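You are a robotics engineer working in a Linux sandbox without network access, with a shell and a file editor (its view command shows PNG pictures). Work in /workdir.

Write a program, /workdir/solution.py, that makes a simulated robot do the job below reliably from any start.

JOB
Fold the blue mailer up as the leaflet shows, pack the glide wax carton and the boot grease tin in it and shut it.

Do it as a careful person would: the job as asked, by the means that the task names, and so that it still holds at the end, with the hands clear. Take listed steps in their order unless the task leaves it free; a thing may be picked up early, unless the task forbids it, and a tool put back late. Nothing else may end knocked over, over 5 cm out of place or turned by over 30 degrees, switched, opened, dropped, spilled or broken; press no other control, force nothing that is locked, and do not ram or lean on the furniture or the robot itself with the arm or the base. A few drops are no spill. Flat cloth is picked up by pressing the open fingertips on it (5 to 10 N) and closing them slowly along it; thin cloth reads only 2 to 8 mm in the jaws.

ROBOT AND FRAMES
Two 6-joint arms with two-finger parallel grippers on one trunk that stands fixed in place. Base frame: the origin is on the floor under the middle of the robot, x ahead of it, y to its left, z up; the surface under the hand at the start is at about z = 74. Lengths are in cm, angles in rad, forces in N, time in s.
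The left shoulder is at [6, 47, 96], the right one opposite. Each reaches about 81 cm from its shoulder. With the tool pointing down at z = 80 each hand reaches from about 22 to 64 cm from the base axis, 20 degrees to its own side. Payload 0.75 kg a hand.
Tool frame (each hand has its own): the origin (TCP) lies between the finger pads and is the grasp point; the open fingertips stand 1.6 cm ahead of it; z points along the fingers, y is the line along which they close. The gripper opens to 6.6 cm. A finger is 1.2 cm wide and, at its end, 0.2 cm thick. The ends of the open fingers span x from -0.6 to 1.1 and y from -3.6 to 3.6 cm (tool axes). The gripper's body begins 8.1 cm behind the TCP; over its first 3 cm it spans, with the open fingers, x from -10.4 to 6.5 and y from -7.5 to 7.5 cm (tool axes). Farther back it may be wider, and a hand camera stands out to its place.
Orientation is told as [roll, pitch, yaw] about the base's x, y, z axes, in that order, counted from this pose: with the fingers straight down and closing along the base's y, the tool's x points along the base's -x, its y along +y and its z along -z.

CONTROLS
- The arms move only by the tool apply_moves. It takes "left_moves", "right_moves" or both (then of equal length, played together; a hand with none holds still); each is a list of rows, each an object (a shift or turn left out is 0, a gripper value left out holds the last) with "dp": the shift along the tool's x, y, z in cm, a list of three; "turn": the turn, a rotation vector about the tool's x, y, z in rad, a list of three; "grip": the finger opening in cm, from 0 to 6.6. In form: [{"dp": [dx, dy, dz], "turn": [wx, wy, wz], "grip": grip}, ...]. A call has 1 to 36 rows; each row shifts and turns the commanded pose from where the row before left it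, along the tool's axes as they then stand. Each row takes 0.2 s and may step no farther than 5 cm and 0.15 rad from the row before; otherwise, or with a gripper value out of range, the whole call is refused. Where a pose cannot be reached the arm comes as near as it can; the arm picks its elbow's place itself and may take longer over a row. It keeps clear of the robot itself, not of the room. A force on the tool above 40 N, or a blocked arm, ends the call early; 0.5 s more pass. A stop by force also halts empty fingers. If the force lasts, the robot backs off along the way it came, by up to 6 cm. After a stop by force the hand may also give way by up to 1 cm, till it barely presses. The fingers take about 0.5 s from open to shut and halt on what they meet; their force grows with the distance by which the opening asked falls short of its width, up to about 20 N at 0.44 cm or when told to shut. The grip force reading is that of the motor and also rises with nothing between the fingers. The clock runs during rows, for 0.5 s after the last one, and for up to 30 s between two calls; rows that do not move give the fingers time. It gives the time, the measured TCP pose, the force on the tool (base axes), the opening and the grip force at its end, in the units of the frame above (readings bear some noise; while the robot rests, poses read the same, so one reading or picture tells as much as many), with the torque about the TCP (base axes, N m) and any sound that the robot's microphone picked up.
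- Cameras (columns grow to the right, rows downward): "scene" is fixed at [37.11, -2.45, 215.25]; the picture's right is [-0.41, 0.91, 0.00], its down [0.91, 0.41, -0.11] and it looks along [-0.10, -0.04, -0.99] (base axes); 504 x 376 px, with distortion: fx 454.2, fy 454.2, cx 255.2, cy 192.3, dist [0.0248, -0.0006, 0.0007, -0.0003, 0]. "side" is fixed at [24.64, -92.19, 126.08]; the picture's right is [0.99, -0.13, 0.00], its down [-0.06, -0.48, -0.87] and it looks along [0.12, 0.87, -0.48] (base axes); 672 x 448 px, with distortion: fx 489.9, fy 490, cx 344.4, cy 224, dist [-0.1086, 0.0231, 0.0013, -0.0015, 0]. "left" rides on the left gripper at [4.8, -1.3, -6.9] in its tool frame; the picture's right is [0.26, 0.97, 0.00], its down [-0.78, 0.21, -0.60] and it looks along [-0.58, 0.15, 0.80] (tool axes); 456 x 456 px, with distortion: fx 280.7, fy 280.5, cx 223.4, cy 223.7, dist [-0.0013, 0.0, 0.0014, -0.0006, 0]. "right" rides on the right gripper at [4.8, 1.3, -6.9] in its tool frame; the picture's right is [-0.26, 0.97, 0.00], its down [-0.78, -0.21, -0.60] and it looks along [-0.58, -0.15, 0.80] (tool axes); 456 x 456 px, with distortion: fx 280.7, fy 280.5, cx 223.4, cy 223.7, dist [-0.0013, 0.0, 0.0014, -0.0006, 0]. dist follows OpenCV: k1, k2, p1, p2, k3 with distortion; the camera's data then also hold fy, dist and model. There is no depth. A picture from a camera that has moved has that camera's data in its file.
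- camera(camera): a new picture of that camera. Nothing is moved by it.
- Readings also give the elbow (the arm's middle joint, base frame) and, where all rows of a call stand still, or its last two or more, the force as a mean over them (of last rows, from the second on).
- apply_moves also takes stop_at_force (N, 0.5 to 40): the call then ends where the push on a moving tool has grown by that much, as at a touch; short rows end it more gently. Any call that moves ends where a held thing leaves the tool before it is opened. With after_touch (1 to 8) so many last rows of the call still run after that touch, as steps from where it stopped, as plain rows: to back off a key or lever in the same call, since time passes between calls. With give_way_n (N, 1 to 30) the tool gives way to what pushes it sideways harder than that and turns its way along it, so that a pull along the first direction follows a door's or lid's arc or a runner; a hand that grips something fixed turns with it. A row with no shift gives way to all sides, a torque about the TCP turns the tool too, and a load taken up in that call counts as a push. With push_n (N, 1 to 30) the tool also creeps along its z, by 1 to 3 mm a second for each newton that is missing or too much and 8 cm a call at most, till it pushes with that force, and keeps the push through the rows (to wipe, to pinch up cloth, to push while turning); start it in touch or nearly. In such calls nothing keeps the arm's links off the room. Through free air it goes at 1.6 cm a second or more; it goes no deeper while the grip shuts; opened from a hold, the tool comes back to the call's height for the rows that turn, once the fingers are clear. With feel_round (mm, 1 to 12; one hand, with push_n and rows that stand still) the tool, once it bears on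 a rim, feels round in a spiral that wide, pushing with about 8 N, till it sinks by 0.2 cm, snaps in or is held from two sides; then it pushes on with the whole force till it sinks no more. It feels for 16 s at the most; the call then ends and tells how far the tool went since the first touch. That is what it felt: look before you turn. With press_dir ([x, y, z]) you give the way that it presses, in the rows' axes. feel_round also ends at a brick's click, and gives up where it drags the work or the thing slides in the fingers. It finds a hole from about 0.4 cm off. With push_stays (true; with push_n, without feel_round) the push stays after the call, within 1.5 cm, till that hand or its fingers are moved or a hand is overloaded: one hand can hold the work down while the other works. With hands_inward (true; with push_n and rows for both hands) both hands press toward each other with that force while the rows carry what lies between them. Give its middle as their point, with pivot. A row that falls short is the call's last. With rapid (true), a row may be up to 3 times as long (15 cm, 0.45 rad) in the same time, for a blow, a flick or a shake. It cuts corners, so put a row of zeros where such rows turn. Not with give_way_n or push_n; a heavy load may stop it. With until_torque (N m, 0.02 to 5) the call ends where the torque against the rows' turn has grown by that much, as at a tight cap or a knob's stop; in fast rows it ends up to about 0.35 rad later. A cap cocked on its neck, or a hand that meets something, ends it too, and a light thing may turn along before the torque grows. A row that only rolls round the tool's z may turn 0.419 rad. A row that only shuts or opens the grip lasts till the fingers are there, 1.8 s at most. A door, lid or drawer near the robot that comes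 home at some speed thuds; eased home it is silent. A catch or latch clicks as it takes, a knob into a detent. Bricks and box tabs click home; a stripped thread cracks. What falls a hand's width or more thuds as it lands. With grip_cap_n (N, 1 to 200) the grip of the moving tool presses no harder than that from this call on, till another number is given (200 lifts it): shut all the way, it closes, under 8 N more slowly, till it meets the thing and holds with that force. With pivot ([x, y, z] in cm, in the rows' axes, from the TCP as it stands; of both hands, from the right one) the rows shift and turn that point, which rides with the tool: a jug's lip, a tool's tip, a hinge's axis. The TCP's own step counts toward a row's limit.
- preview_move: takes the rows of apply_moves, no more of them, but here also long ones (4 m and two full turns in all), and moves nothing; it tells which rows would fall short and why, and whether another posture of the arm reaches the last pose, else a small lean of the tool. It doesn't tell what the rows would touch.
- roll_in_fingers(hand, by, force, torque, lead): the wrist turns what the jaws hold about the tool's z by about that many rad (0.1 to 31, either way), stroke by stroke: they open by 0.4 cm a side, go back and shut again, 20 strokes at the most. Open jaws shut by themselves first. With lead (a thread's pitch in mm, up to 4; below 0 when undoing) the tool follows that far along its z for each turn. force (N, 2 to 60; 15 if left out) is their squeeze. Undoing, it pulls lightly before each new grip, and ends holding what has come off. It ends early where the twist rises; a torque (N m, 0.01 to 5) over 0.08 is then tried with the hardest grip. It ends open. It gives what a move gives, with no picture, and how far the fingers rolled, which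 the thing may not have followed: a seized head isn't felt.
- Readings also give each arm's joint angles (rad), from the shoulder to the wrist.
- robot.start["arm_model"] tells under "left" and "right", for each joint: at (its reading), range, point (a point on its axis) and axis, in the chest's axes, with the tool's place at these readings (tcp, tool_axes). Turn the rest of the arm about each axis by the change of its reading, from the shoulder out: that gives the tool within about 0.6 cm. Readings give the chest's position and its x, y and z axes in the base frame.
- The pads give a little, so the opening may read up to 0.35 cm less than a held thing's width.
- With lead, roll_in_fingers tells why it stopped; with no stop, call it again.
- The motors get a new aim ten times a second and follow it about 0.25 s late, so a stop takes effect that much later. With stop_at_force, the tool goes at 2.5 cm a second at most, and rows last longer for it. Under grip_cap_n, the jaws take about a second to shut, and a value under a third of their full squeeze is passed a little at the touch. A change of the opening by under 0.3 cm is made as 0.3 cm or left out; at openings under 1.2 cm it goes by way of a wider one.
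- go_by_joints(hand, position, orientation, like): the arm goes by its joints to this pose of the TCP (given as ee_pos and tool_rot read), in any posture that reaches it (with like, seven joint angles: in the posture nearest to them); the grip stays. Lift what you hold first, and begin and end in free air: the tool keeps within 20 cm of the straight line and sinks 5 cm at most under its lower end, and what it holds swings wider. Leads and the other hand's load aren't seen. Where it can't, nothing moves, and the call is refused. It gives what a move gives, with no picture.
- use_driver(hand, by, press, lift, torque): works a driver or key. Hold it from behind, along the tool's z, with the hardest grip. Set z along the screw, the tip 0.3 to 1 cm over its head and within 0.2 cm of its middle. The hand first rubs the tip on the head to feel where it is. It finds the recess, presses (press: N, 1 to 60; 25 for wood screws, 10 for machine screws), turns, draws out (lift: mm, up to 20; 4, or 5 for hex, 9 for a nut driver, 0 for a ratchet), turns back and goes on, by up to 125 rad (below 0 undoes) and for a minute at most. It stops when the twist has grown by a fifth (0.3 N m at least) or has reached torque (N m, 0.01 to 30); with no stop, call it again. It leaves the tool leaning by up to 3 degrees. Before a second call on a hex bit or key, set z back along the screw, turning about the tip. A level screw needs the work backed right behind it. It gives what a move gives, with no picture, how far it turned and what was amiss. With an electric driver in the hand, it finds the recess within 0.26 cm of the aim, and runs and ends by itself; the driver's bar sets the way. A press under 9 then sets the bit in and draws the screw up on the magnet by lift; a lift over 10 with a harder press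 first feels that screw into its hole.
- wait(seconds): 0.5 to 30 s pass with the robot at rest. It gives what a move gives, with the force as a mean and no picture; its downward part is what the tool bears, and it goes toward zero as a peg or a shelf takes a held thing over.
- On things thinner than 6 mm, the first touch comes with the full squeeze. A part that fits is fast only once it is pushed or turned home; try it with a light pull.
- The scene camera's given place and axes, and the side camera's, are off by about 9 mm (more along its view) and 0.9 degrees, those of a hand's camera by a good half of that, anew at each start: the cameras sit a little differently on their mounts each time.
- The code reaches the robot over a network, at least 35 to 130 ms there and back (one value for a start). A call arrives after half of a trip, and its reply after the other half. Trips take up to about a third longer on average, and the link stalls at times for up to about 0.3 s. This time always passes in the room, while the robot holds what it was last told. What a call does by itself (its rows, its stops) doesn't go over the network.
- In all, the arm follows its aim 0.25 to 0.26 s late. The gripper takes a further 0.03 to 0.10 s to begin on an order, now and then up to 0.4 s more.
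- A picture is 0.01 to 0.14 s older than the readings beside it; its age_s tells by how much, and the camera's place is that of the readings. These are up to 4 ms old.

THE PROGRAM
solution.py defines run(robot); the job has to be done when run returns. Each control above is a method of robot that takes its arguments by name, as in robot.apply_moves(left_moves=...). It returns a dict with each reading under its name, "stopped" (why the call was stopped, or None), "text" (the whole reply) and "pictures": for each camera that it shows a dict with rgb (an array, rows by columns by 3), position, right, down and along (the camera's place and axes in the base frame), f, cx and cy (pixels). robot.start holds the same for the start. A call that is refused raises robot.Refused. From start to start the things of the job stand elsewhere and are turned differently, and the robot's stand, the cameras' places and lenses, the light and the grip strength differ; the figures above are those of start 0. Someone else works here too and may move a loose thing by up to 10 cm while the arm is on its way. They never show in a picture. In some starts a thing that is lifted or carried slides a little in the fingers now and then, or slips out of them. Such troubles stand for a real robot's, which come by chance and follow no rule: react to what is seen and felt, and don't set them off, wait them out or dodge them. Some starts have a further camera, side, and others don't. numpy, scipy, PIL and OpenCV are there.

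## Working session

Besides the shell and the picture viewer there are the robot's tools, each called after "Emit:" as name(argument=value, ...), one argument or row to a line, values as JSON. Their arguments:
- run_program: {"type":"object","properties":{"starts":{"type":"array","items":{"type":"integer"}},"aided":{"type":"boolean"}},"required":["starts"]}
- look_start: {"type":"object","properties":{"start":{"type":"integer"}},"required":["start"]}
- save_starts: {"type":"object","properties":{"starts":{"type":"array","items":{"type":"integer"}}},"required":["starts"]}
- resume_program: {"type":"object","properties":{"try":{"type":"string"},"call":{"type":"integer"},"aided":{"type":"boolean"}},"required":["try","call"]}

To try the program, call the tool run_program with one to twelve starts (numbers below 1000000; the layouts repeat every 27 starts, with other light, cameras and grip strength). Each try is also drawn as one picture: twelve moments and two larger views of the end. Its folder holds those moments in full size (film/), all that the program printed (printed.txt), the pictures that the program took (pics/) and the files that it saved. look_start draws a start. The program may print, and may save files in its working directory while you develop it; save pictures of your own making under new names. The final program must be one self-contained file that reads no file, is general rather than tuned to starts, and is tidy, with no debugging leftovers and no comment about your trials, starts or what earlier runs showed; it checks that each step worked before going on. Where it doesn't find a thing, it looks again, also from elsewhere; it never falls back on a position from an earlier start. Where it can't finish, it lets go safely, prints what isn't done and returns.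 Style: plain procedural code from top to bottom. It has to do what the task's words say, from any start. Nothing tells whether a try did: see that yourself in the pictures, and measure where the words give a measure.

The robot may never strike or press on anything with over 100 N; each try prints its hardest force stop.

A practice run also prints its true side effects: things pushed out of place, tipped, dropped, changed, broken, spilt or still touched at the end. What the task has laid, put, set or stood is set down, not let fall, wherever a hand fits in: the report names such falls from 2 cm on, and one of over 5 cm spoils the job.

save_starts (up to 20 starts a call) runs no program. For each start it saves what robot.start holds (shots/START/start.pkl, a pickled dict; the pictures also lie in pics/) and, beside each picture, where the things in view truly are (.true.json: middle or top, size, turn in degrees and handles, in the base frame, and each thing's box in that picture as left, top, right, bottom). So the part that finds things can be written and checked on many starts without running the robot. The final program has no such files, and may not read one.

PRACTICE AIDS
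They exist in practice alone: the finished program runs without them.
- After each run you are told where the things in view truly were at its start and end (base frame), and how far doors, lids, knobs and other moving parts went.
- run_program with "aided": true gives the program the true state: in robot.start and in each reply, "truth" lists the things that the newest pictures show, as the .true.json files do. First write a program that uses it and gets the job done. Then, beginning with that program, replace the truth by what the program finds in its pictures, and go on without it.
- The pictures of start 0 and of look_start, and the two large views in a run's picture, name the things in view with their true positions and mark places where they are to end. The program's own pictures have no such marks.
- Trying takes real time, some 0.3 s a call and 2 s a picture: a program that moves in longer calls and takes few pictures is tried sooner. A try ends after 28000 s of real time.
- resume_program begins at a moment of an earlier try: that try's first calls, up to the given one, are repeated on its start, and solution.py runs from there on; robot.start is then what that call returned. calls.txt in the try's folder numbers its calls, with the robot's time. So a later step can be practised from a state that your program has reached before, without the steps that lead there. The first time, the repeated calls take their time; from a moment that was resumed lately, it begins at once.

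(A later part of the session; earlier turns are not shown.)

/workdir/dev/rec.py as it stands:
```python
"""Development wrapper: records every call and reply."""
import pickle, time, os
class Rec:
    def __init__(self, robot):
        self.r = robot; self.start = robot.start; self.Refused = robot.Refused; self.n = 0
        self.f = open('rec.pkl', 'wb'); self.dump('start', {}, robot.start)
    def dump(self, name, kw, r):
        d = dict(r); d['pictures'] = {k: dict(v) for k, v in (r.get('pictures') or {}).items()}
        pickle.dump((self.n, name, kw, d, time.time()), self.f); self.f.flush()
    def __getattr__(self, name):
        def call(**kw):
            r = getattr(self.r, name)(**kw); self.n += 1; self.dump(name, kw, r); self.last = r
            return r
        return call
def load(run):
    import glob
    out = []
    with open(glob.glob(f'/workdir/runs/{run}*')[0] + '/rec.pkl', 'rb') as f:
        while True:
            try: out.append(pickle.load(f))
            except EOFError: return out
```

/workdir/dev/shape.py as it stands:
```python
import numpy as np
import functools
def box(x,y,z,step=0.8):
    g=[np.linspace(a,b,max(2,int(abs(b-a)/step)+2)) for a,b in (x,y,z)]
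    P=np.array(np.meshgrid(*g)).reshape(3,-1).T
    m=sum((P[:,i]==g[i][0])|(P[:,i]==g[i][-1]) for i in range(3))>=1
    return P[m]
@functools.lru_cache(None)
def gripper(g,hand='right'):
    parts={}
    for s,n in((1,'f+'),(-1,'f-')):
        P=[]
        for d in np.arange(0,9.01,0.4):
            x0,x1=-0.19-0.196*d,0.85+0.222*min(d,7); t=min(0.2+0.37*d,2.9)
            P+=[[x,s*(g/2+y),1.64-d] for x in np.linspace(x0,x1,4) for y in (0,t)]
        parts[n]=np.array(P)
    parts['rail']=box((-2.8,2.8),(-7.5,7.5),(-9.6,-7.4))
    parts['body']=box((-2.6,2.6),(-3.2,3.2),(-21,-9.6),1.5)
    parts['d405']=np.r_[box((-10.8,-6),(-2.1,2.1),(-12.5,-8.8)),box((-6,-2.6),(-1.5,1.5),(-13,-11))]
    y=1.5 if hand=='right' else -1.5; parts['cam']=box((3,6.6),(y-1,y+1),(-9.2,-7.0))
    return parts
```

```bash
cd /workdir && ls && cat mk.sh && wc -l src/*.py dev/*.py && cat src/a_base.py
```

```text
dev
mk.sh
pics
runs
shots
solution.py
src
start0
v
cd /workdir; cat src/*.py dev/dev.py dev/exp.py > solution.py; python3 -c "import ast;ast.parse(open('/workdir/solution.py').read())"
  214 src/a_base.py
  175 src/b_cal.py
   46 src/c_box.py
  167 src/e_moves.py
   73 src/f_steps.py
   13 dev/c1.py
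   12 dev/c2.py
   16 dev/cam.py
   36 dev/clear.py
  121 dev/dev.py
   22 dev/exp.py
   35 dev/exp_survey.py
   37 dev/fake.py
   52 dev/fing.py
   70 dev/flat.py
   39 dev/he.py
   13 dev/kfit.py
   25 dev/kfit2.py
   33 dev/kin.py
   21 dev/lay.py
   72 dev/lib0.py
   16 dev/mont.py
   15 dev/ov.py
   21 dev/rec.py
   37 dev/rect.py
   16 dev/sag2.py
   30 dev/sagfit.py
   21 dev/shape.py
   12 dev/tips.py
 1460 total
import numpy as np
import cv2
from scipy.ndimage import map_coordinates
from scipy.spatial.transform import Rotation

# ---------------------------------------------------------------- geometry

HANDS = ('left', 'right')
SIDE = {'left': 1, 'right': -1}
OTHER = {'left': 'right', 'right': 'left'}
JOINTS = [0, 1, 3, 4, 5, 6]
DOWN = np.diag([-1.0, 1.0, -1.0])
EX, EY, EZ = np.eye(3)
TABLE = 74.0
OPEN = 6.6

S = {}      # the robot, its last reading and all that has been found out
ARM = {}    # for each hand: its model, its calibration and its command


class Trouble(Exception):
    """A step of the job could not be done."""


def unit(v):
    v = np.asarray(v, float)
    return v / np.linalg.norm(v)


def turn(v):
    """The rotation matrix of a rotation vector."""
    return cv2.Rodrigues(np.asarray(v, float))[0]


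def turn_of(R):
    return Rotation.from_matrix(R).as_rotvec()


def about(axis, degrees):
    return turn(np.asarray(axis, float) * np.radians(degrees))


def from_rpy(rpy):
    return Rotation.from_euler('xyz', rpy).as_matrix() @ DOWN


def aim(z, y):
    """Tool axes with the fingers along z, closing as nearly along y as may be."""
    z = unit(z)
    y = unit(np.asarray(y, float) - z * np.dot(y, z))
    return np.stack([np.cross(y, z), y, z], 1)


# ---------------------------------------------------------------- the arms

# Calibration: joint offsets, the foot's shift and turn, the camera's shift and
# turn on its mount, and joint errors that vary over a turn. These are their spreads.
CAL_SPREAD = np.r_[[0.05] * 6, [0.3] * 3, [0.008] * 3, [0.5] * 3, [0.008] * 3, [0.008] * 12]


def set_up(robot):
    S.update(robot=robot, now=robot.start)
    for h in HANDS:
        m = robot.start['arm_model'][h]
        chest = np.array([0, 0, round(robot.start['chest position'][2])])
        u, _, vt = np.linalg.svd(np.array(m['tool_axes']).T)
        p, R = read_pose(h)
        pic = robot.start['pictures'][h]
        u2, _, vt2 = np.linalg.svd(R.T @ np.array([pic['right'], pic['down'], pic['along']]).T)
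        ARM[h] = dict(at=np.array(m['at'])[JOINTS], point=np.array(m['point'])[JOINTS] + chest,
                      axis=np.array([unit(m['axis'][j]) for j in JOINTS]), range=np.array(m['range'])[JOINTS],
                      tcp=np.array(m['tcp']) + chest, axes=u @ vt,
                      cam_at=R.T @ (np.array(pic['position']) - p), cam_axes=u2 @ vt2,
                      cal=np.zeros(len(CAL_SPREAD)), grip=OPEN,
                      sag=np.array([0, 16, 9, 0, -1, 0]) / 1000, rub=np.array([2, 13, 9, 5, 3, 4]) / 1000)
        take_over(h)


def read_pose(h):
    return np.array(S['now'][h + '_ee_pos'], float), from_rpy(S['now'][h + '_tool_rot'])


def joints(h):
    return np.array(S['now'][h + '_joint angles'], float)[JOINTS]


def take_over(h):
    """Begin anew from where the arm stands: its command is its measured pose."""
    ARM[h].update(sent=read_pose(h), goal=joints(h), way=np.zeros(6), lead=np.zeros(6), trim=np.zeros(6))


def chain(h, q):
    """Tool place, tool axes, and each joint's point and axis, by the robot's own model."""
    a = ARM[h]
    R, t, points, axes = np.eye(3), np.zeros(3), [], []
    for j in range(6):
        points.append(R @ a['point'][j] + t)
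        axes.append(R @ a['axis'][j])
        R = R @ turn(a['axis'][j] * (q[j] - a['at'][j]))
        t = points[-1] - R @ a['point'][j]
    return R @ a['tcp'] + t, R @ a['axes'], np.array(points), np.array(axes)


def true_chain(h, q, cal=None):
    """The same with the calibration applied."""
    k = ARM[h]['cal'] if cal is None else cal
    p, R, points, axes = chain(h, q + k[:6] + k[18:24] * np.sin(q) + k[24:30] * np.cos(q))
    B, foot = turn(k[9:12]), ARM[h]['point'][0]
    return B @ (p - foot) + foot + k[6:9], B @ R, (points - foot) @ B.T + foot + k[6:9], axes @ B.T


def pose(h):
    """Where the tool truly is."""
    return true_chain(h, joints(h))[:2]


def goal_pose(h):
    """Where the tool was last sent."""
    return true_chain(h, ARM[h]['goal'])[:2]


def solve_arm(h, p, R, q):
    """Joint angles near q that put the tool at p, R, and by how many cm they miss."""
    low, high = (ARM[h]['range'] + [0.06, -0.06]).T
    for _ in range(60):
        at, A, points, axes = true_chain(h, q)
        miss = np.r_[p - at, 20 * turn_of(R @ A.T)]
        if np.abs(miss).max() < 0.004:
            break
        J = np.vstack([np.cross(axes, at - points).T, 20 * axes.T])
        step = np.linalg.solve(J.T @ J + 0.3 * np.eye(6), J.T @ miss)
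        q = np.clip(q + step * min(1, 0.3 / np.abs(step).max()), low, high)
    return q, np.abs(miss).max()


def joint_path(h, stops, step):
    """Joint angles and openings, row by row, along straight lines through (place, axes, opening) stops."""
    q, grip = ARM[h]['goal'], ARM[h]['grip']
    p0, R0 = goal_pose(h)
    path = []
    for p1, R1, grip1 in stops:
        w = turn_of(R1 @ R0.T)
        n = max(1, int(np.ceil(max(np.linalg.norm(p1 - p0) / step, np.linalg.norm(w) / min(0.1, 0.04 + 0.03 * step)))))
        grip = grip if grip1 is None else grip1
        for i in range(1, n + 1):
            q, miss = solve_arm(h, p0 + (p1 - p0) * i / n, turn(w * i / n) @ R0, q)
            if miss > 1.0:
                raise Trouble('the %s hand cannot reach %s' % (h, np.round(p1, 1)) + str(np.round(q, 2)))
            path.append((q, grip))
        p0, R0 = p1, R1
    return path


def rows_for(h, path):
    """Rows that lead the soft joints along a path, making up for their sag and friction."""
    a, rows = ARM[h], []
    for q, grip in path:
        a['way'] = np.clip(a['way'] + (q - a['goal']) / 0.002, -1, 1)
        a['goal'], a['grip'] = q, grip
        a['lead'] = a['way'] * a['rub'] - a['sag'] + a['trim']
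        p1, R1 = chain(h, q + a['lead'])[:2]
        p0, R0 = a['sent']
        w = turn_of(R0.T @ R1)
        n = max(1, int(np.ceil(max(np.linalg.norm(p1 - p0) / 4.9, np.linalg.norm(w) / 0.148))))
        for i in range(n):
            R = R0 @ turn(w * i / n)
            rows.append({'dp': (R.T @ (p1 - p0) / n).tolist(), 'turn': (w / n).tolist(), 'grip': float(grip)})
        a['sent'] = p1, R1
    return rows


def play(paths, rest=0, **options):
    """Run joint paths of one or both hands. False if the call was stopped."""
    rows = {h: rows_for(h, path) for h, path in paths.items()}
    n = max(len(r) for r in rows.values()) + rest
    for r in rows.values():
        r += [{'dp': [0, 0, 0]}] * (n - len(r))
    for i in range(0, n, 36):
        S['now'] = S['robot'].apply_moves(**{h + '_moves': r[i:i + 36] for h, r in rows.items()}, **options)
        if S['now']['stopped'] or 'out of reach' in S['now']['text']:
            for h in HANDS:
                take_over(h)
            return False
    return True


def move(h, p, R=None, grip=None, step=2.5, **options):
    return play({h: joint_path(h, [(np.asarray(p, float), goal_pose(h)[1] if R is None else R, grip)], step)}, **options)


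def resync(h):
    """Give the arm its command as a whole pose, so that it is known exactly."""
    a = ARM[h]
    a.update(way=np.zeros(6), trim=np.zeros(6), lead=-a['sag'])
    p, R = a['sent'] = chain(h, a['goal'] + a['lead'])[:2]
    S['now'] = S['robot'].go_by_joints(hand=h, position=p.tolist(), like=S['now'][h + '_joint angles'],
                                       orientation=Rotation.from_matrix(R @ DOWN).as_euler('xyz').tolist())


def settle(h, within=0.12, tries=4):
    """In free air: nudge the command until the tool stands at its goal."""
    a = ARM[h]
    for _ in range(tries):
        if np.linalg.norm(pose(h)[0] - goal_pose(h)[0]) < within:
            break
        short = a['goal'] - joints(h)
        for j in np.where(np.abs(short) * [55, 55, 35, 15, 20, 5] > within * 0.6)[0]:
            if short[j] * a['way'][j] > 0.5 * abs(short[j]):
                a['trim'][j] += short[j] * 0.8
            else:
                a['way'][j] = np.sign(short[j])
                a['trim'][j] = 0
        play({h: [(a['goal'], a['grip'])]})
    return np.linalg.norm(pose(h)[0] - goal_pose(h)[0])
```

```bash
cd /workdir && cat src/c_box.py src/e_moves.py src/f_steps.py
```

```text
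# ---------------------------------------------------------------- the mailer

# The blank's own axes: u toward the lid, v to the left, z up, from the middle of its bottom.
CARD = 0.3


def panel_table():
    """Each panel's parent, a point on its crease, the way it points when flat, and its flat outline."""
    def both(half):
        return half + [(u, -v) for u, v in half[::-1]]
    table = {'base': (None, (0, 0), (1, 0), both([(-5.65, 9.33), (5.65, 9.33)])),
             'front': ('base', (-5.65, 0), (-1, 0), both([(-11.95, 9), (-5.65, 9)])),
             'back': ('base', (5.65, 0), (1, 0), both([(5.65, 9), (11.94, 9)])),
             'lid': ('back', (11.94, 0), (1, 0), both([(11.94, 8.2), (22.9, 8.2)])),
             'flap': ('lid', (22.9, 0), (1, 0), both([(22.9, 7.7), (26.5, 7.7), (27.9, 7.1), (28.5, 5.7)]))}
    ear = [(6.0, 9), (6.0, 14.2), (10.3, 14.2), (11.65, 11.9), (11.65, 9)]
    wing = [(12.1, 8.2), (12.6, 9.8), (13.8, 11.2), (15.3, 12.4), (17, 13.55), (20.4, 13.55), (22.2, 8.2)]
    for h, s in SIDE.items():
        for name, parent, outline in [('front ear', 'front', [(-u, v) for u, v in ear[::-1]]),
                                      ('back ear', 'back', ear), ('wing', 'lid', wing),
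                                      ('outer', 'base', [(-5.7, 9.33), (-5.7, 15.63), (5.7, 15.63), (5.7, 9.33)]),
                                      ('top', h + ' outer', [(-5.7, 15.63), (-5.7, 16.3), (5.7, 16.3), (5.7, 15.63)]),
                                      ('inner', h + ' top', [(-5.4, 16.3), (-5.15, 22.45), (5.15, 22.45), (5.4, 16.3)])]:
            table[h + ' ' + name] = (parent, (0, s * outline[0][1]), (0, s), [(u, s * v) for u, v in outline][::s])
    return table


PANELS = panel_table()


def panel_poses(angles):
    """For each panel the turn and shift that take its flat place to its folded one."""
    poses = {'base': (np.eye(3), np.zeros(3))}
    for name, (parent, point, way, _) in list(PANELS.items())[1:]:
        R, t = poses[parent]
        A, c = about([way[1], -way[0], 0], angles.get(name, 0)), np.array([*point, CARD / 2])
        poses[name] = R @ A, R @ (c - A @ c) + t
    return poses


def on_panel(name, u, v, z, angles):
    """Where a point of the flat blank comes to lie."""
    R, t = panel_poses(angles)[name]
    return R @ [u, v, z] + t
# ---------------------------------------------------------------- moves about the mailer

TIP = np.array([0.33, 0, 1.64])


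def blank_axes():
    return turn([0, 0, S['place'][2]])


def to_world(point):
    return np.array([*S['place'][:2], TABLE]) + blank_axes() @ np.asarray(point, float)


def to_blank(point):
    return blank_axes().T @ (point - to_world([0, 0, 0]))


def spot(name, u, v, z, **changed):
    """Where a point of a panel lies, with the creases as last seen but for those named."""
    return on_panel(name, u, v, z, dict(S['angles'], **changed))


def stance(h, point, lean=0, tilt=0, roll=0, grip=0, finger=0, deep=0, swing=0):
    """The tool's place, axes and opening that put a fingertip at a point of the blank's frame.

    The hand leans to its own side, tilts toward the front wall and is swung toward the lid. At roll 0
    the fingers close along v; finger is then 1 for the outer tip, -1 for the inner one, 0 for the
    point between them. deep lets the tip reach that far beyond the point.
    """
    s = SIDE[h]
    R = blank_axes() @ about(EZ, -s * swing) @ about(EY, -tilt) @ about(EX, -s * lean) @ DOWN @ about(EZ, s * roll)
    return to_world(point) - R @ (TIP + [0, s * finger * grip / 2, -deep]), R, grip


def backed(stop, by):
    """A stop drawn back along the fingers."""
    return stop[0] - by * stop[1][:, 2], stop[1], stop[2]


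def moved(stop, by):
    return stop[0] + blank_axes() @ np.asarray(by, float), stop[1], stop[2]


def here(h):
    return (*goal_pose(h), ARM[h]['grip'])


def fingertip(h, finger=0):
    """Where a fingertip is, in the blank's frame."""
    p, R = pose(h)
    return to_blank(p + R @ (TIP + [0, SIDE[h] * finger * S['now'][h + '_opening'] / 2, 0]))


def go(h, *stops, step=2.5, **options):
    return play({h: joint_path(h, stops, step)}, **options)


def shift(h, by, **options):
    """Move the tool by a vector of the blank's frame."""
    return go(h, moved(here(h), by), **options)


def set_grip(h, grip):
    play({h: [(ARM[h]['goal'], grip)]}, rest=2)
    return S['now'][h + '_opening']


def pause(seconds):
    S['now'] = S['robot'].wait(seconds=seconds)


def sweep(first, last, step=10):
    return np.linspace(first, last, 2 + int(abs(last - first) / step))


def travel(h, stop):
    """Go to a stop by the joints' shortest way; both ends lie in free air."""
    q0 = ARM[h]['goal']
    q1 = posture(h, stop[0], stop[1])
    n = 1 + int(np.max(np.abs(q1 - q0) / [0.06, 0.06, 0.07, 0.1, 0.1, 0.11]))
    return play({h: [(q0 + (q1 - q0) * i / n, stop[2]) for i in range(1, n + 1)]})


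def posture(h, p, R):
    """Joint angles for a pose, with the wrist as little twisted as may be."""
    s, best = SIDE[h], None
    for twist in (0, 1.2, -1.2):
        for roll in (-2, 0, 2):
            q, miss = solve_arm(h, p, R, np.array([0.7, 0.4, 1.6, twist, 1.0, roll]))
            cost = 100 * miss + abs(q[3]) + 0.1 * abs(q[5]) + 3 * (q[4] < 0)
            if best is None or cost < best[0]:
                best = cost, q, miss
    if best[2] > 0.5:
        raise Trouble('the %s hand cannot reach %s' % (h, np.round(p, 1)))
    return best[1]


def stand_by(h, roll=0, grip=OPEN):
    travel(h, (np.array([33, SIDE[h] * 33, TABLE + 20]), DOWN @ about(EZ, SIDE[h] * roll), grip))


def come(h, stop, back=7, step=1.2):
    """Go to a stop from behind, along the fingers."""
    near = backed(stop, back)
    travel(h, moved(near, [0, SIDE[h] * 2, max(0, TABLE + 13 - near[0][2])]))
    go(h, near)
    return go(h, stop, step=step)


def leave(h, back=7):
    """Take the pressure off a hand and draw it back along its fingers, and up."""
    ARM[h]['trim'][:] = 0
    go(h, (*pose(h), ARM[h]['grip']), step=0.6)
    near = backed(here(h), back)
    go(h, near, moved(near, [0, SIDE[h] * 2, max(0, TABLE + 13 - near[0][2])]), step=2)


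def height(h):
    """How high the lowest corner of the fingertips is over the table."""
    p, R = pose(h)
    half = S['now'][h + '_opening'] / 2 + 0.2
    return min((p + R @ [x, y, 1.64])[2] for x in (-0.3, 1.1) for y in (-half, half)) - TABLE


def touch_down(h):
    """Lower the hand from just above the table until it stops."""
    for _ in range(8):
        before = height(h)
        by = np.clip(before - 0.45, 0.25, 0.8)
        shift(h, [0, 0, -by], step=0.25)
        if before - height(h) < 0.4 * by and before < 0.8:
            return
    raise Trouble('the %s hand does not find the table' % h)


def pressed(h, stop, force):
    """A stop moved so that the soft arm presses down there with about this many N and does not skid."""
    outward = unit((stop[0] - ARM[h]['point'][0]) * [1, 1, 0])
    return stop[0] - (EZ + 0.85 * outward) * force / 10, stop[1], stop[2]


def hold(h, u, d, force=18, lean=40, grip=5):
    """Pin the blank to the table with the sides of both fingertips, d cm to the hand's own side."""
    come(h, stance(h, [u, SIDE[h] * d, 1.5], lean, roll=90, grip=grip))
    touch_down(h)
    go(h, pressed(h, here(h), force - 6), step=0.5)


def swing_force(h, force):
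    """Make the arm push inward about its first joint, the softest, with about this many N."""
    lever = np.linalg.norm((pose(h)[0] - ARM[h]['point'][0])[:2]) / 100
    ARM[h]['trim'][0] = force * lever / 82


def lift_edge(h, edge, inward, length, angle, force, **how):
    """Push an open fingertip against a flat panel's edge and drag the edge up by friction."""
    inward = np.array(inward, float)
    come(h, stance(h, edge - 0.6 * inward + EZ, grip=OPEN, **how), back=4)
    touch_down(h)
    swing_force(h, force)
    play({h: [(ARM[h]['goal'], OPEN)]})
    shift(h, [0, 0, pose(h)[0][2] - goal_pose(h)[0][2] - 0.05], step=0.04); sh('ease', h, SIDE[h] * how['finger'])
    ARM[h]['goal'][0] = joints(h)[0]
    go(h, *[moved(here(h), length * (inward * (1 - np.cos(a)) + EZ * np.sin(a))) for a in np.radians(sweep(4, angle, 4))], step=0.15); sh('up', h, SIDE[h] * how['finger'])
    pause(3)
    swing_force(h, 0)
    shift(h, -2.5 * inward)
# ---------------------------------------------------------------- walls and ears

def start_back_ear(h):
    s, name = SIDE[h], h + ' back ear'
    for force in (12, 14, 10, 16, 12):
        lift_edge(h, np.array([8.6, s * 14.2, 0]), [0, -s, 0], 5.2, 34, force, lean=5, finger=1)
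        measure(); sh('lifted', h)
        if S['angles'][name] > 5:
            return
    raise Trouble('the ear does not lift')


def bend_back_ear(h, top, seconds):
    s, name, wall = SIDE[h], h + ' back ear', S['angles']['back']

    def at(a, w=3.8):
        return stance(h, spot(name, 8.5, s * (9 + w), 0, **{name: a}), np.interp(a, [50, 90], [48, 30]), wall / 4, grip=3, finger=1)
    first = max(S['angles'][name] - 14, 7 if wall < 20 else -14)
    come(h, at(first, 6.6), back=4)
    go(h, at(first), step=0.6); sh('under', h, s)
    go(h, *[at(a) for a in sweep(first, top)], step=0.6); sh('top', h, s)
    pause(seconds)
    go(h, *[at(a) for a in sweep(top, 60)], step=1)
    leave(h, 3)


def on_back_ear(h, wall, grip=0, lead=-25):
    """The hand on the upright back ear, as a handle for the back wall."""
    name = h + ' back ear'
    point = spot(name, 9.2, SIDE[h] * 12.4, CARD / 2, back=wall, **{name: 90})
    return stance(h, point, 0, wall + lead, 0, grip, deep=2)


def take_back_ear(h):
    come(h, on_back_ear(h, S['angles']['back'], 4.5, 0))
    settle(h)
    return set_grip(h, 0)


def slide_to(h, place):
    """Slide the blank over the table by the ear that the hand holds."""
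    first, stops = S['place'], []
    p, R = goal_pose(h)
    p, R = to_blank(p), blank_axes().T @ R
    for part in np.linspace(0, 1, 6)[1:]:
        S['place'] = first + part * (np.array(place) - first)
        stops.append((to_world(p), blank_axes() @ R, 0))
    return go(h, *stops, step=1)


def start_front_wall(h):
    for force in (12, 15, 10, 17, 12):
        lift_edge(h, np.array([-11.95, -SIDE[h], 0]), EX, 6.3, 36, -force, tilt=5, roll=90, finger=-1)
        measure(); sh('lifted', h)
        if S['angles']['front'] > 6:
            return
    raise Trouble('the front wall does not lift')


def bend_front_wall(h, top, seconds):
    def at(a, off=0.0):
        v = SIDE[h] * 5.5
        edge, face = spot('front', -11.95, v, 0, front=a), spot('front', -10.8, v, 0, front=a)
        point = face if a > 90 else np.array([edge[0], v, max(face[2], edge[2] - 1.15, 0.6)])
        return stance(h, point - off * EX, np.interp(a, [20, 60], [15, 35]), 0, 90, np.interp(a, [25, 60], [OPEN, 2.6]), -1)
    first = S['angles']['front']
    come(h, at(first, 1.2), back=5)
    for a0, a1 in ((first, 50), (50, 90), (90, top)):
        if a1 > first:
            go(h, *[at(a, np.interp(a, [40, 80], [-0.9, -0.3]) if a < 90 else 0) for a in sweep(max(a0, first), a1, 6)], step=0.5); sh('front', h, -SIDE[h])
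    pause(seconds); sh('held', h, -SIDE[h])
    go(h, *[at(a) for a in sweep(top, 70)], at(70, 0.8), step=1)
    leave(h, 5)
```

```bash
cd /workdir && cat src/b_cal.py dev/dev.py dev/exp.py
```

```text
# ---------------------------------------------------------------- cameras

def view_of(pic, place, axes):
    """A camera: its picture, lens, place and axes (right, down, along as columns)."""
    return dict(rgb=pic['rgb'].astype(np.float32), f=np.array([pic['f'], pic.get('fy', pic['f'])]),
                centre=np.array([pic['cx'], pic['cy']]), dist=np.array(pic.get('dist', np.zeros(5)), float),
                at=np.array(place, float), axes=np.array(axes, float))


def hand_camera(h, q, cal=None):
    k = ARM[h]['cal'] if cal is None else cal
    p, R = true_chain(h, q, k)[:2]
    return p + R @ (ARM[h]['cam_at'] + k[12:15]), R @ turn(k[15:18]) @ ARM[h]['cam_axes']


def look(name):
    pic = S['robot'].camera(camera=name)['pictures'][name]
    if name in HANDS:
        view = view_of(pic, *hand_camera(name, joints(name)))
    else:
        view = view_of(pic, pic['position'], np.array([pic['right'], pic['down'], pic['along']]).T)
        view = shifted(view, S.get(name, np.zeros(6)))
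    view.update(name=name, q={h: joints(h) for h in HANDS}, grip={h: S['now'][h + '_opening'] for h in HANDS})
    return view


def shifted(view, x):
    return dict(view, at=view['at'] + x[:3], axes=turn(x[3:6]) @ view['axes'])


def project(view, points):
    c = (np.asarray(points, float) - view['at']) @ view['axes']
    z = np.maximum(c[..., 2], 1e-3)
    x, y = np.clip(c[..., 0] / z, -1.6, 1.6), np.clip(c[..., 1] / z, -1.6, 1.6)
    k1, k2, p1, p2, _ = view['dist']
    r2 = x * x + y * y
    d = 1 + k1 * r2 + k2 * r2 * r2
    return np.stack([x * d + 2 * p1 * x * y + p2 * (r2 + 2 * x * x),
                     y * d + p1 * (r2 + 2 * y * y) + 2 * p2 * x * y], -1) * view['f'] + view['centre']


def sample(image, uv, outside=np.nan):
    return map_coordinates(image, [uv[..., 1], uv[..., 0]], order=1, cval=outside)


def normals(view, points, along, outward):
    """Pixels of edge points and the unit vectors that point out of the edge there."""
    uv = project(view, points)
    t = project(view, points + 0.02 * along) - uv
    n = np.stack([t[:, 1], -t[:, 0]], 1) / (np.linalg.norm(t, axis=1)[:, None] + 1e-9)
    return uv, n * np.sign(((project(view, points + 0.02 * outward) - uv) * n).sum(1))[:, None]


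def robust_step(residual, x, spread, scale, weight=0.25):
    """One Gauss-Newton step with a prior of zero; gives the new x and the data's information matrix."""
    r = residual(x)
    J = np.stack([(residual(x + e) - r) / 1e-4 for e in np.eye(len(x)) * 1e-4], 1)
    w = weight / (scale ** 2 + r ** 2)
    info = J.T @ (J * w[:, None])
    return x - np.linalg.solve(info + np.diag(spread ** -2.0), J.T @ (w * r) + x / spread ** 2), info


HALF = [(-11.95, 1.0), (-11.95, 9.0), (-11.65, 9.0), (-11.65, 11.9), (-10.3, 14.2), (-6.4, 14.2), (-5.7, 14.2), (-5.7, 15.63), (-5.4, 15.63), (-5.15, 22.45), (5.15, 22.45), (5.4, 15.63), (5.7, 15.63), (5.7, 14.2), (6.4, 14.2), (10.3, 14.2), (11.65, 11.9), (11.65, 9.0), (11.94, 9.0), (12.1, 8.2), (12.6, 9.8), (13.8, 11.2), (15.3, 12.4), (17.0, 13.55), (20.4, 13.55), (22.2, 8.2), (22.9, 8.2), (22.9, 7.7), (26.5, 7.7), (27.9, 7.1), (28.5, 5.7)]


def flat_outline():
    corners = np.array(HALF + [(u, -v) for u, v in HALF[::-1]])
    points, along = [], []
    for a, b in zip(corners[:-1], corners[1:]):
        length = np.linalg.norm(b - a)
        for s in np.arange(0.3, length - 0.25, 0.35) if length > 0.9 else []:
            points.append([*(a + (b - a) * s / length), 0.3])
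            along.append([*((b - a) / length), 0])
    return np.array(points), np.array(along)


def fit_flat(view, place, widths=(40, 40, 30, 20, 12, 8, 5, 3, 3)):
    """How the camera must be shifted and turned to see the flat blank at place; with its information."""
    points, along = flat_outline()
    Rz = turn([0, 0, place[2]])
    points, along = points @ Rz.T + [place[0], place[1], TABLE], along @ Rz.T
    blue = view['rgb'][..., 2] - view['rgb'][..., 0]
    share = blue / (view['rgb'].sum(-1) + 40)
    x = np.zeros(6)
    for width in widths:
        uv, n = normals(shifted(view, x), points, along, np.cross(EZ, along))
        steps = np.arange(-width - 4, width + 4.1, 0.5)
        line = uv[:, None] + n[:, None] * steps[None, :, None]
        B, G = sample(share, line), sample(blue, line)
        fall = np.where((B[:, :-16] > 0.12) & (np.minimum(B[:, 16:], B[:, 12:-4]) < -0.02), G[:, 7:-9] - G[:, 9:-7], -1)
        fall = np.nan_to_num(fall, nan=-1)
        k, good = fall.argmax(1), fall.max(1) > 5
        if good.sum() < 30:
            return x, np.zeros((6, 6)), 9.0, 0
        near = np.take_along_axis(G, k[:, None] + np.arange(1, 15), 1)[good]
        found = steps[k[good] + 1] + 0.5 * (np.clip(near / near[:, :1], 0, 1).sum(1) - 0.5)
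        target = uv[good] + n[good] * found[:, None]

        def residual(x):
            return ((project(shifted(view, x), points[good]) - target) * n[good]).sum(1)
        for _ in range(3):
            x, info = robust_step(residual, x, np.r_[[1.0] * 3, [0.08] * 3], max(0.5, width / 6))
    return x, info, np.median(np.abs(residual(x))), int((np.abs(residual(x)) < 1).sum())


def finger_edges():
    """Points, directions and outward directions of the open fingers' edges, in tool axes."""
    out = []
    for s in (1, -1):
        for d in np.linspace(0.2, 3.2, 12):
            out.append([[-0.19 - 0.196 * d, s * 3.3, 1.64 - d], [-0.196, 0, -1], [-1, 0, 0]])
            out.append([[0.85 + 0.222 * d, s * (3.26 + 0.37 * d), 1.64 - d], [0.222, s * 0.37, -1], [1, s * 0.3, 0]])
        for x in np.linspace(-0.03, 0.69, 8):
            out.append([[x, s * 3.3, 1.64], [1, 0, 0], [0, 0, 1]])
    return np.array(out, float).transpose(1, 0, 2)


def fit_mount(h, views):
    """The hand camera's shift and turn on its mount, from where it sees its own open fingers."""
    light = np.percentile([v['rgb'].sum(-1) for v in views], 70, axis=0).astype(np.float32)
    view = dict(views[0], at=ARM[h]['cam_at'], axes=ARM[h]['cam_axes'])
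    points, along, outward = finger_edges()
    grid = np.array(np.meshgrid(*[np.arange(-1.5, 1.51, 0.1)] * 3)).reshape(3, -1).T
    soft = cv2.GaussianBlur(np.log(light + 30), (0, 0), 2)
    inner = sample(soft, project(view, (points - 0.2 * outward)[::2] - grid[:, None]), 5)
    outer = sample(soft, project(view, (points + 0.2 * outward)[::2] - grid[:, None]), 5)
    x = np.r_[grid[(outer - inner).mean(1).argmax()], 0, 0, 0]
    for width in (8, 5, 3, 2):
        uv, n = normals(shifted(view, x), points, along, outward)
        steps = np.arange(-width - 1, width + 1.1, 0.25)
        G = sample(light, uv[:, None] + n[:, None] * steps[None, :, None], 0)
        target = uv + n * steps[cv2.GaussianBlur(G[:, 8:] - G[:, :-8], (9, 1), 1.5).argmax(1) + 4][:, None]
        for _ in range(3):
            x, info = robust_step(lambda x: ((project(shifted(view, x), points) - target) * n).sum(1),
                                  x, CAL_SPREAD[12:18], max(0.4, width / 5))
    return x, info


def whitener(info, floor):
    """A matrix that scales a 6-vector's error to unit size, given its information and a least spread."""
    cov = np.linalg.inv(info + np.diag([0.1] * 3 + [10.0] * 3)) + np.diag(np.square(floor))
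    return np.linalg.cholesky(np.linalg.inv(cov)).T


def calibrate(sights, mounts, place):
    """Fit both arms and the blank's place to the camera poses seen against the blank."""
    n = len(CAL_SPREAD)
    spread = np.r_[CAL_SPREAD, CAL_SPREAD, 2, 2, 0.1]

    def residual(x):
        out = []
        for h, q, at, axes, scale in sights:
            p, R = hand_camera(h, q, x[HANDS.index(h) * n:][:n])
            Rz = turn([0, 0, place[2] + x[-1]])
            origin = np.array([place[0] + x[-3], place[1] + x[-2], TABLE])
            out.append(scale @ np.r_[Rz.T @ (p - origin) - at, turn_of(Rz.T @ R @ axes.T)])
        for h, (mount, scale) in mounts.items():
            out.append(scale @ (x[HANDS.index(h) * n:][12:18] - mount))
        return np.concatenate(out)
    x = np.r_[ARM['left']['cal'], ARM['right']['cal'], 0, 0, 0]
    for scale in (30, 10, 4, 3):
        x, _ = robust_step(residual, x, spread, scale, scale ** 2)
    ARM['left']['cal'], ARM['right']['cal'] = x[:n], x[n:2 * n]
    return np.array(place) + x[-3:], np.sqrt(np.mean(residual(x) ** 2))


def sight_of(h, view, place, **options):
    """The hand camera's pose in the blank's frame, or None if the blank was not seen well."""
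    x, info, error, count = fit_flat(view, place, **options)
    if error > 0.6 or count < 70:
        return None
    seen, Rz = shifted(view, x), turn([0, 0, place[2]])
    B = np.kron(np.eye(2), Rz)
    return (h, view['q'][h], Rz.T @ (seen['at'] - [place[0], place[1], TABLE]), Rz.T @ seen['axes'],
            whitener(B.T @ info @ B, [0.05] * 3 + [0.002] * 3))
# ------------------------------------------------ development only
import sys, pickle, os
sys.path.insert(0, '/workdir/dev')
from rec import Rec
def log(*a):
    with open('log.txt', 'a') as f: print(S['robot'].n, ' '.join(map(str, a)).replace(', ', ',').replace('.0,', ',').replace('.0]', ']'), file=f)
def rr(a, n=2): return np.round(a, n).tolist()
SHORT = {'front wall': 'F', 'back wall': 'B', 'lid': 'L', 'tuck flap': 'T', 'blue mailer': 'M'}
TR = {}
def truth():
    r = getattr(S['robot'], 'last', None) if 'last' in S['robot'].__dict__ else S['robot'].start
    for t in r.get('truth') or []:
        n = t['name'].replace('blue mailer ', '')
        TR[SHORT.get(n) or ''.join(w[0] for w in n.split())] = dict(t, n=S['robot'].n)
    return TR
def angles():
    T = truth(); m = T['M']
    return 'M%s,%d%s ' % (m['centre'][:2], m['yaw'] + 90, ',t%d' % m['tilt'] if m['tilt'] else '') + ' '.join('%s=%d%s' % (n, round(t['now']), '' if t['n'] == S['robot'].n else '?') for n, t in sorted(T.items()) if abs(t.get('now', 0)) > 0.9)
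def true_place():
    T = truth(); m = T['M']; a = np.radians(m['yaw'] + 90)
    if 'low' in T and 'row' in T and T['low']['n'] == T['row']['n'] == m['n']:
        d = np.array(T['low']['pivot']) - T['row']['pivot']; a = 0.6 * (np.arctan2(d[1], d[0]) - np.pi / 2) + 0.4 * a
    return np.array([m['centre'][0], m['centre'][1], a])
def save(tag):
    pickle.dump(({k: v for k, v in S.items() if k not in ('robot', 'now')}, ARM), open('state_%s.pkl' % tag, 'wb')); log('SAVED', tag)
def restore(robot, run, tag):
    import glob
    s, a = pickle.load(open(glob.glob('/workdir/runs/%s*' % run)[0] + '/state_%s.pkl' % tag, 'rb'))
    S.update(s); ARM.update(a); S.update(robot=robot, now=robot.start)
def status(tag, h, pt=(0, 0, 0)):
    p, R = pose(h); g, G = goal_pose(h); pt = np.array(pt, float)
    extra = S['now']['text'].split('chest axes')[1].split('\n', 1)[1:] if 'chest axes' in S['now']['text'] else ''
    log(tag, h[0], rr(p + R @ pt), 'e', rr(p + R @ pt - g - G @ pt), 'F', rr(S['now'][h + '_ft_force'], 0), 'g', S['now'][h + '_opening'], angles(), extra or '')
def wait(s):
    S['now'] = S['robot'].wait(seconds=s); log('wait', s, angles())
def W(u, v, z=0):
    x, y, a = S['place']
    return np.array([x, y, TABLE]) + turn([0, 0, a]) @ [u, v, z]
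def D(u, v, z=0):
    return turn([0, 0, S['place'][2]]) @ [u, v, z]
def B(p):
    x, y, a = S['place']
    return turn([0, 0, -a]) @ (np.array(p) - [x, y, TABLE])
def tip(h, s=0):
    return np.array([0.3, s * S['now'][h + '_opening'] / 2, 1.64])
def st(tag, h, s=0):
    p, R = pose(h); g, G = goal_pose(h); pt = tip(h, s)
    extra = [l[-70:] for l in S['now']['text'].split('\n') if 'reach' in l or 'sound' in l or 'heard' in l]
    log(tag, h[0], rr(B(p + R @ pt)), 'e', rr(p + R @ pt - g - G @ pt), 'F', rr(S['now'][h + '_ft_force'], 0), 'g', S['now'][h + '_opening'], angles(), S['now']['stopped'] or '', extra or '')
def goto(h, at, R, grip, s=0, **kw):
    return move(h, at - R @ [0.3, s * grip / 2, 1.64], R, grip, **kw)
def snap(*names):
    for n in names or ('side',):
        S['robot'].camera(camera=n)
def touch(h, depth, s=0):
    """go down till the tool lags by depth"""
    for i in range(8):
        lag = pose(h)[0][2] - goal_pose(h)[0][2]
        if i and lag > depth - 0.05: break
        move(h, goal_pose(h)[0] - EZ * (0.6 if i == 0 else min(0.35, depth - lag + 0.05)), step=0.5); st('touch', h, s)
def retruth():
    S['place'] = true_place() + S['gauge']
def sh(tag, h, s=0):
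    p, R = pose(h); g, G = goal_pose(h); pt = tip(h, s)
    log(tag, rr(B(p + R @ pt)), 'e', rr(p + R @ pt - g - G @ pt, 1), 'F', rr(S['now'][h + '_ft_force'], 0), S['now'][h + '_opening'], angles(), S['now']['stopped'] or '')
NAMES = {'F': 'front', 'B': 'back', 'L': 'lid', 'T': 'flap'}
for h_ in HANDS: NAMES.update({h_[0] + k: h_ + ' ' + n for k, n in dict(fe='front ear', be='back ear', lw='wing', ow='outer', wt='top', iw='inner').items()})
def measure_true():
    S['now'] = dict(S['now'], **S['robot'].wait(seconds=0.5)); retruth()
    S['angles'] = {NAMES[k]: t['now'] for k, t in TR.items() if k in NAMES}
def begin(robot, run, tag):
    robot = Rec(robot); restore(robot, run, tag); snap('scene'); truth()
    return robot
FAKE = bool(os.environ.get('FAKE'))
def assume(**k):
    if FAKE: S['angles'].update({NAMES[n]: v for n, v in k.items()})
def measure():
    if not FAKE or 'angles' not in S: measure_true()
    for n in PANELS: S['angles'].setdefault(n, 0.0)
    if 'tilt' in TR.get('M', {}): S['tilt'] = TR['M']['tilt']
from shape import gripper
from scipy.spatial import cKDTree
def _poly_dist(P, poly):
    a = np.array(poly, float); d = np.roll(a, -1, 0) - a
    rel = P[:, None, :2] - a; t = np.clip((rel * d).sum(-1) / (d * d).sum(-1), 0, 1)
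    e = np.linalg.norm(rel - t[..., None] * d, axis=-1).min(1)
    cr = d[:, 0] * rel[..., 1] - d[:, 1] * rel[..., 0]; ins = (cr <= 1e-9).all(1) | (cr >= -1e-9).all(1)
    z = P[:, 2] - 0.15; r = (np.hypot(np.where(ins, 0, e), z) - 0.15).min()
    if ins.any() and z[ins].max() > 0 > z[ins].min(): r = min(r, -min(z[ins].max(), -z[ins].min(), e[ins].max()) - 0.15)
    return r
def _cloud(h, q, g):
    p, R = true_chain(h, q)[:2]
    p = p + EZ * max(0, 74.15 - min((p + R @ [0.3, k * g / 2, 1.64])[2] for k in (-1, 1)))
    return {k: P @ R.T + p for k, P in gripper(round(float(g), 1), h).items()}
def gaps(qs, fingers=False):
    out = {}; poses = panel_poses(S.get('angles', {})); cl = {h: _cloud(h, *qs[h]) for h in HANDS}
    for h in HANDS:
        for k, P in cl[h].items():
            if k[0] == 'f' and not fingers: continue
            Q = (P - to_world([0, 0, 0])) @ blank_axes()
            for n, (A, t) in poses.items():
                if n != 'base': out[h[0] + k + '/' + n] = _poly_dist((Q - t) @ A, PANELS[n][3])
            out[h[0] + k + '/table'] = Q[:, 2].min()
            out[h[0] + k + '/plate'] = np.linalg.norm(np.maximum(0, np.c_[P[:, 0] - 16.5, 4.3 - Q[:, 2], Q[:, 2] - 9.3]), axis=1).min() - 1
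    out['hands'] = cKDTree(np.vstack(list(cl['left'].values()))).query(np.vstack(list(cl['right'].values())))[0].min() - 0.3
    return out
_play = play
def play(paths, rest=0, **options):
    if 'place' in S and S.get('check', True):
        n = max(len(p) for p in paths.values()); worst = {}
        for i in sorted(set(range(0, n, 3)) | {n - 1}):
            qs = {h: paths[h][min(i, len(paths[h]) - 1)] if h in paths else (joints(h), ARM[h]['grip']) for h in HANDS}
            for k, v in gaps(qs).items():
                if (k == 'hands' or any(k[0] == h[0] for h in paths)) and v < worst.get(k, 0.7): worst[k] = v
        if worst: log('  near', ' '.join('%s=%.1f' % kv for kv in sorted(worst.items(), key=lambda kv: kv[1])[:3]))
        low = min(q[4] for p in paths.values() for q, g in p)
        if low < 0.25: log('  wrist', rr(low))
    ok = _play(paths, rest, **options)
    extra = [l[-90:] for l in S['now']['text'].split('\n') if 'reach' in l or 'sound' in l or 'heard' in l or 'click' in l]
    if not ok or extra: log('  STOP' if not ok else '  note', S['now']['stopped'], extra)
    return ok
def mm(tag, h):
    R = blank_axes().T @ pose(h)[1]; sh(tag, h); log('   tilt', rr(np.degrees(np.arctan2(R[0, 2], -R[2, 2])), 1), 'M', S['now'][h + '_moment'])
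def run(robot):
    begin(robot, '010', 'cal')
    S['gauge'] = S['place'] - true_place(); S['gauge'][2] = 0
    for h in HANDS: resync(h)
    for h in HANDS: stand_by(h)
    measure()
    h, o = 'right', 'left'
    hold(o, 5, 3, 20); sh('hold', o)
    assume(rbe=15); start_back_ear(h)
    bend_back_ear(h, 150, 3); assume(rbe=90); measure(); sh('ear', h)
    leave(o); stand_by(o); measure(); save('ear')
    log('pinch', take_back_ear(h)); mm('pinched', h)
    slide_to(h, [28, 0, 0]); measure(); mm('slid', h); save('slid')
    set_grip(h, 2); measure(); go(h, on_back_ear(h, 0, 2), step=1); settle(h); set_grip(h, 0); mm('regrip', h)
    for a in (15, 30, 45, 60, 75):
        assume(B=a - 10); go(h, *[pressed(h, on_back_ear(h, b), b / 10) for b in sweep(a - 10, a)], step=0.5); mm('wall', h)
    snap(); pause(20); mm('held', h); assume(B=39)
    go(h, *[on_back_ear(h, b) for b in sweep(72, 39)], step=0.7); mm('down', h)
    measure(); slide_to(h, [36, 0, 0]); measure(); mm('slid', h); save('back0')
    set_grip(h, 4); leave(h); measure(); sh('end', h); save('back'); snap()
```

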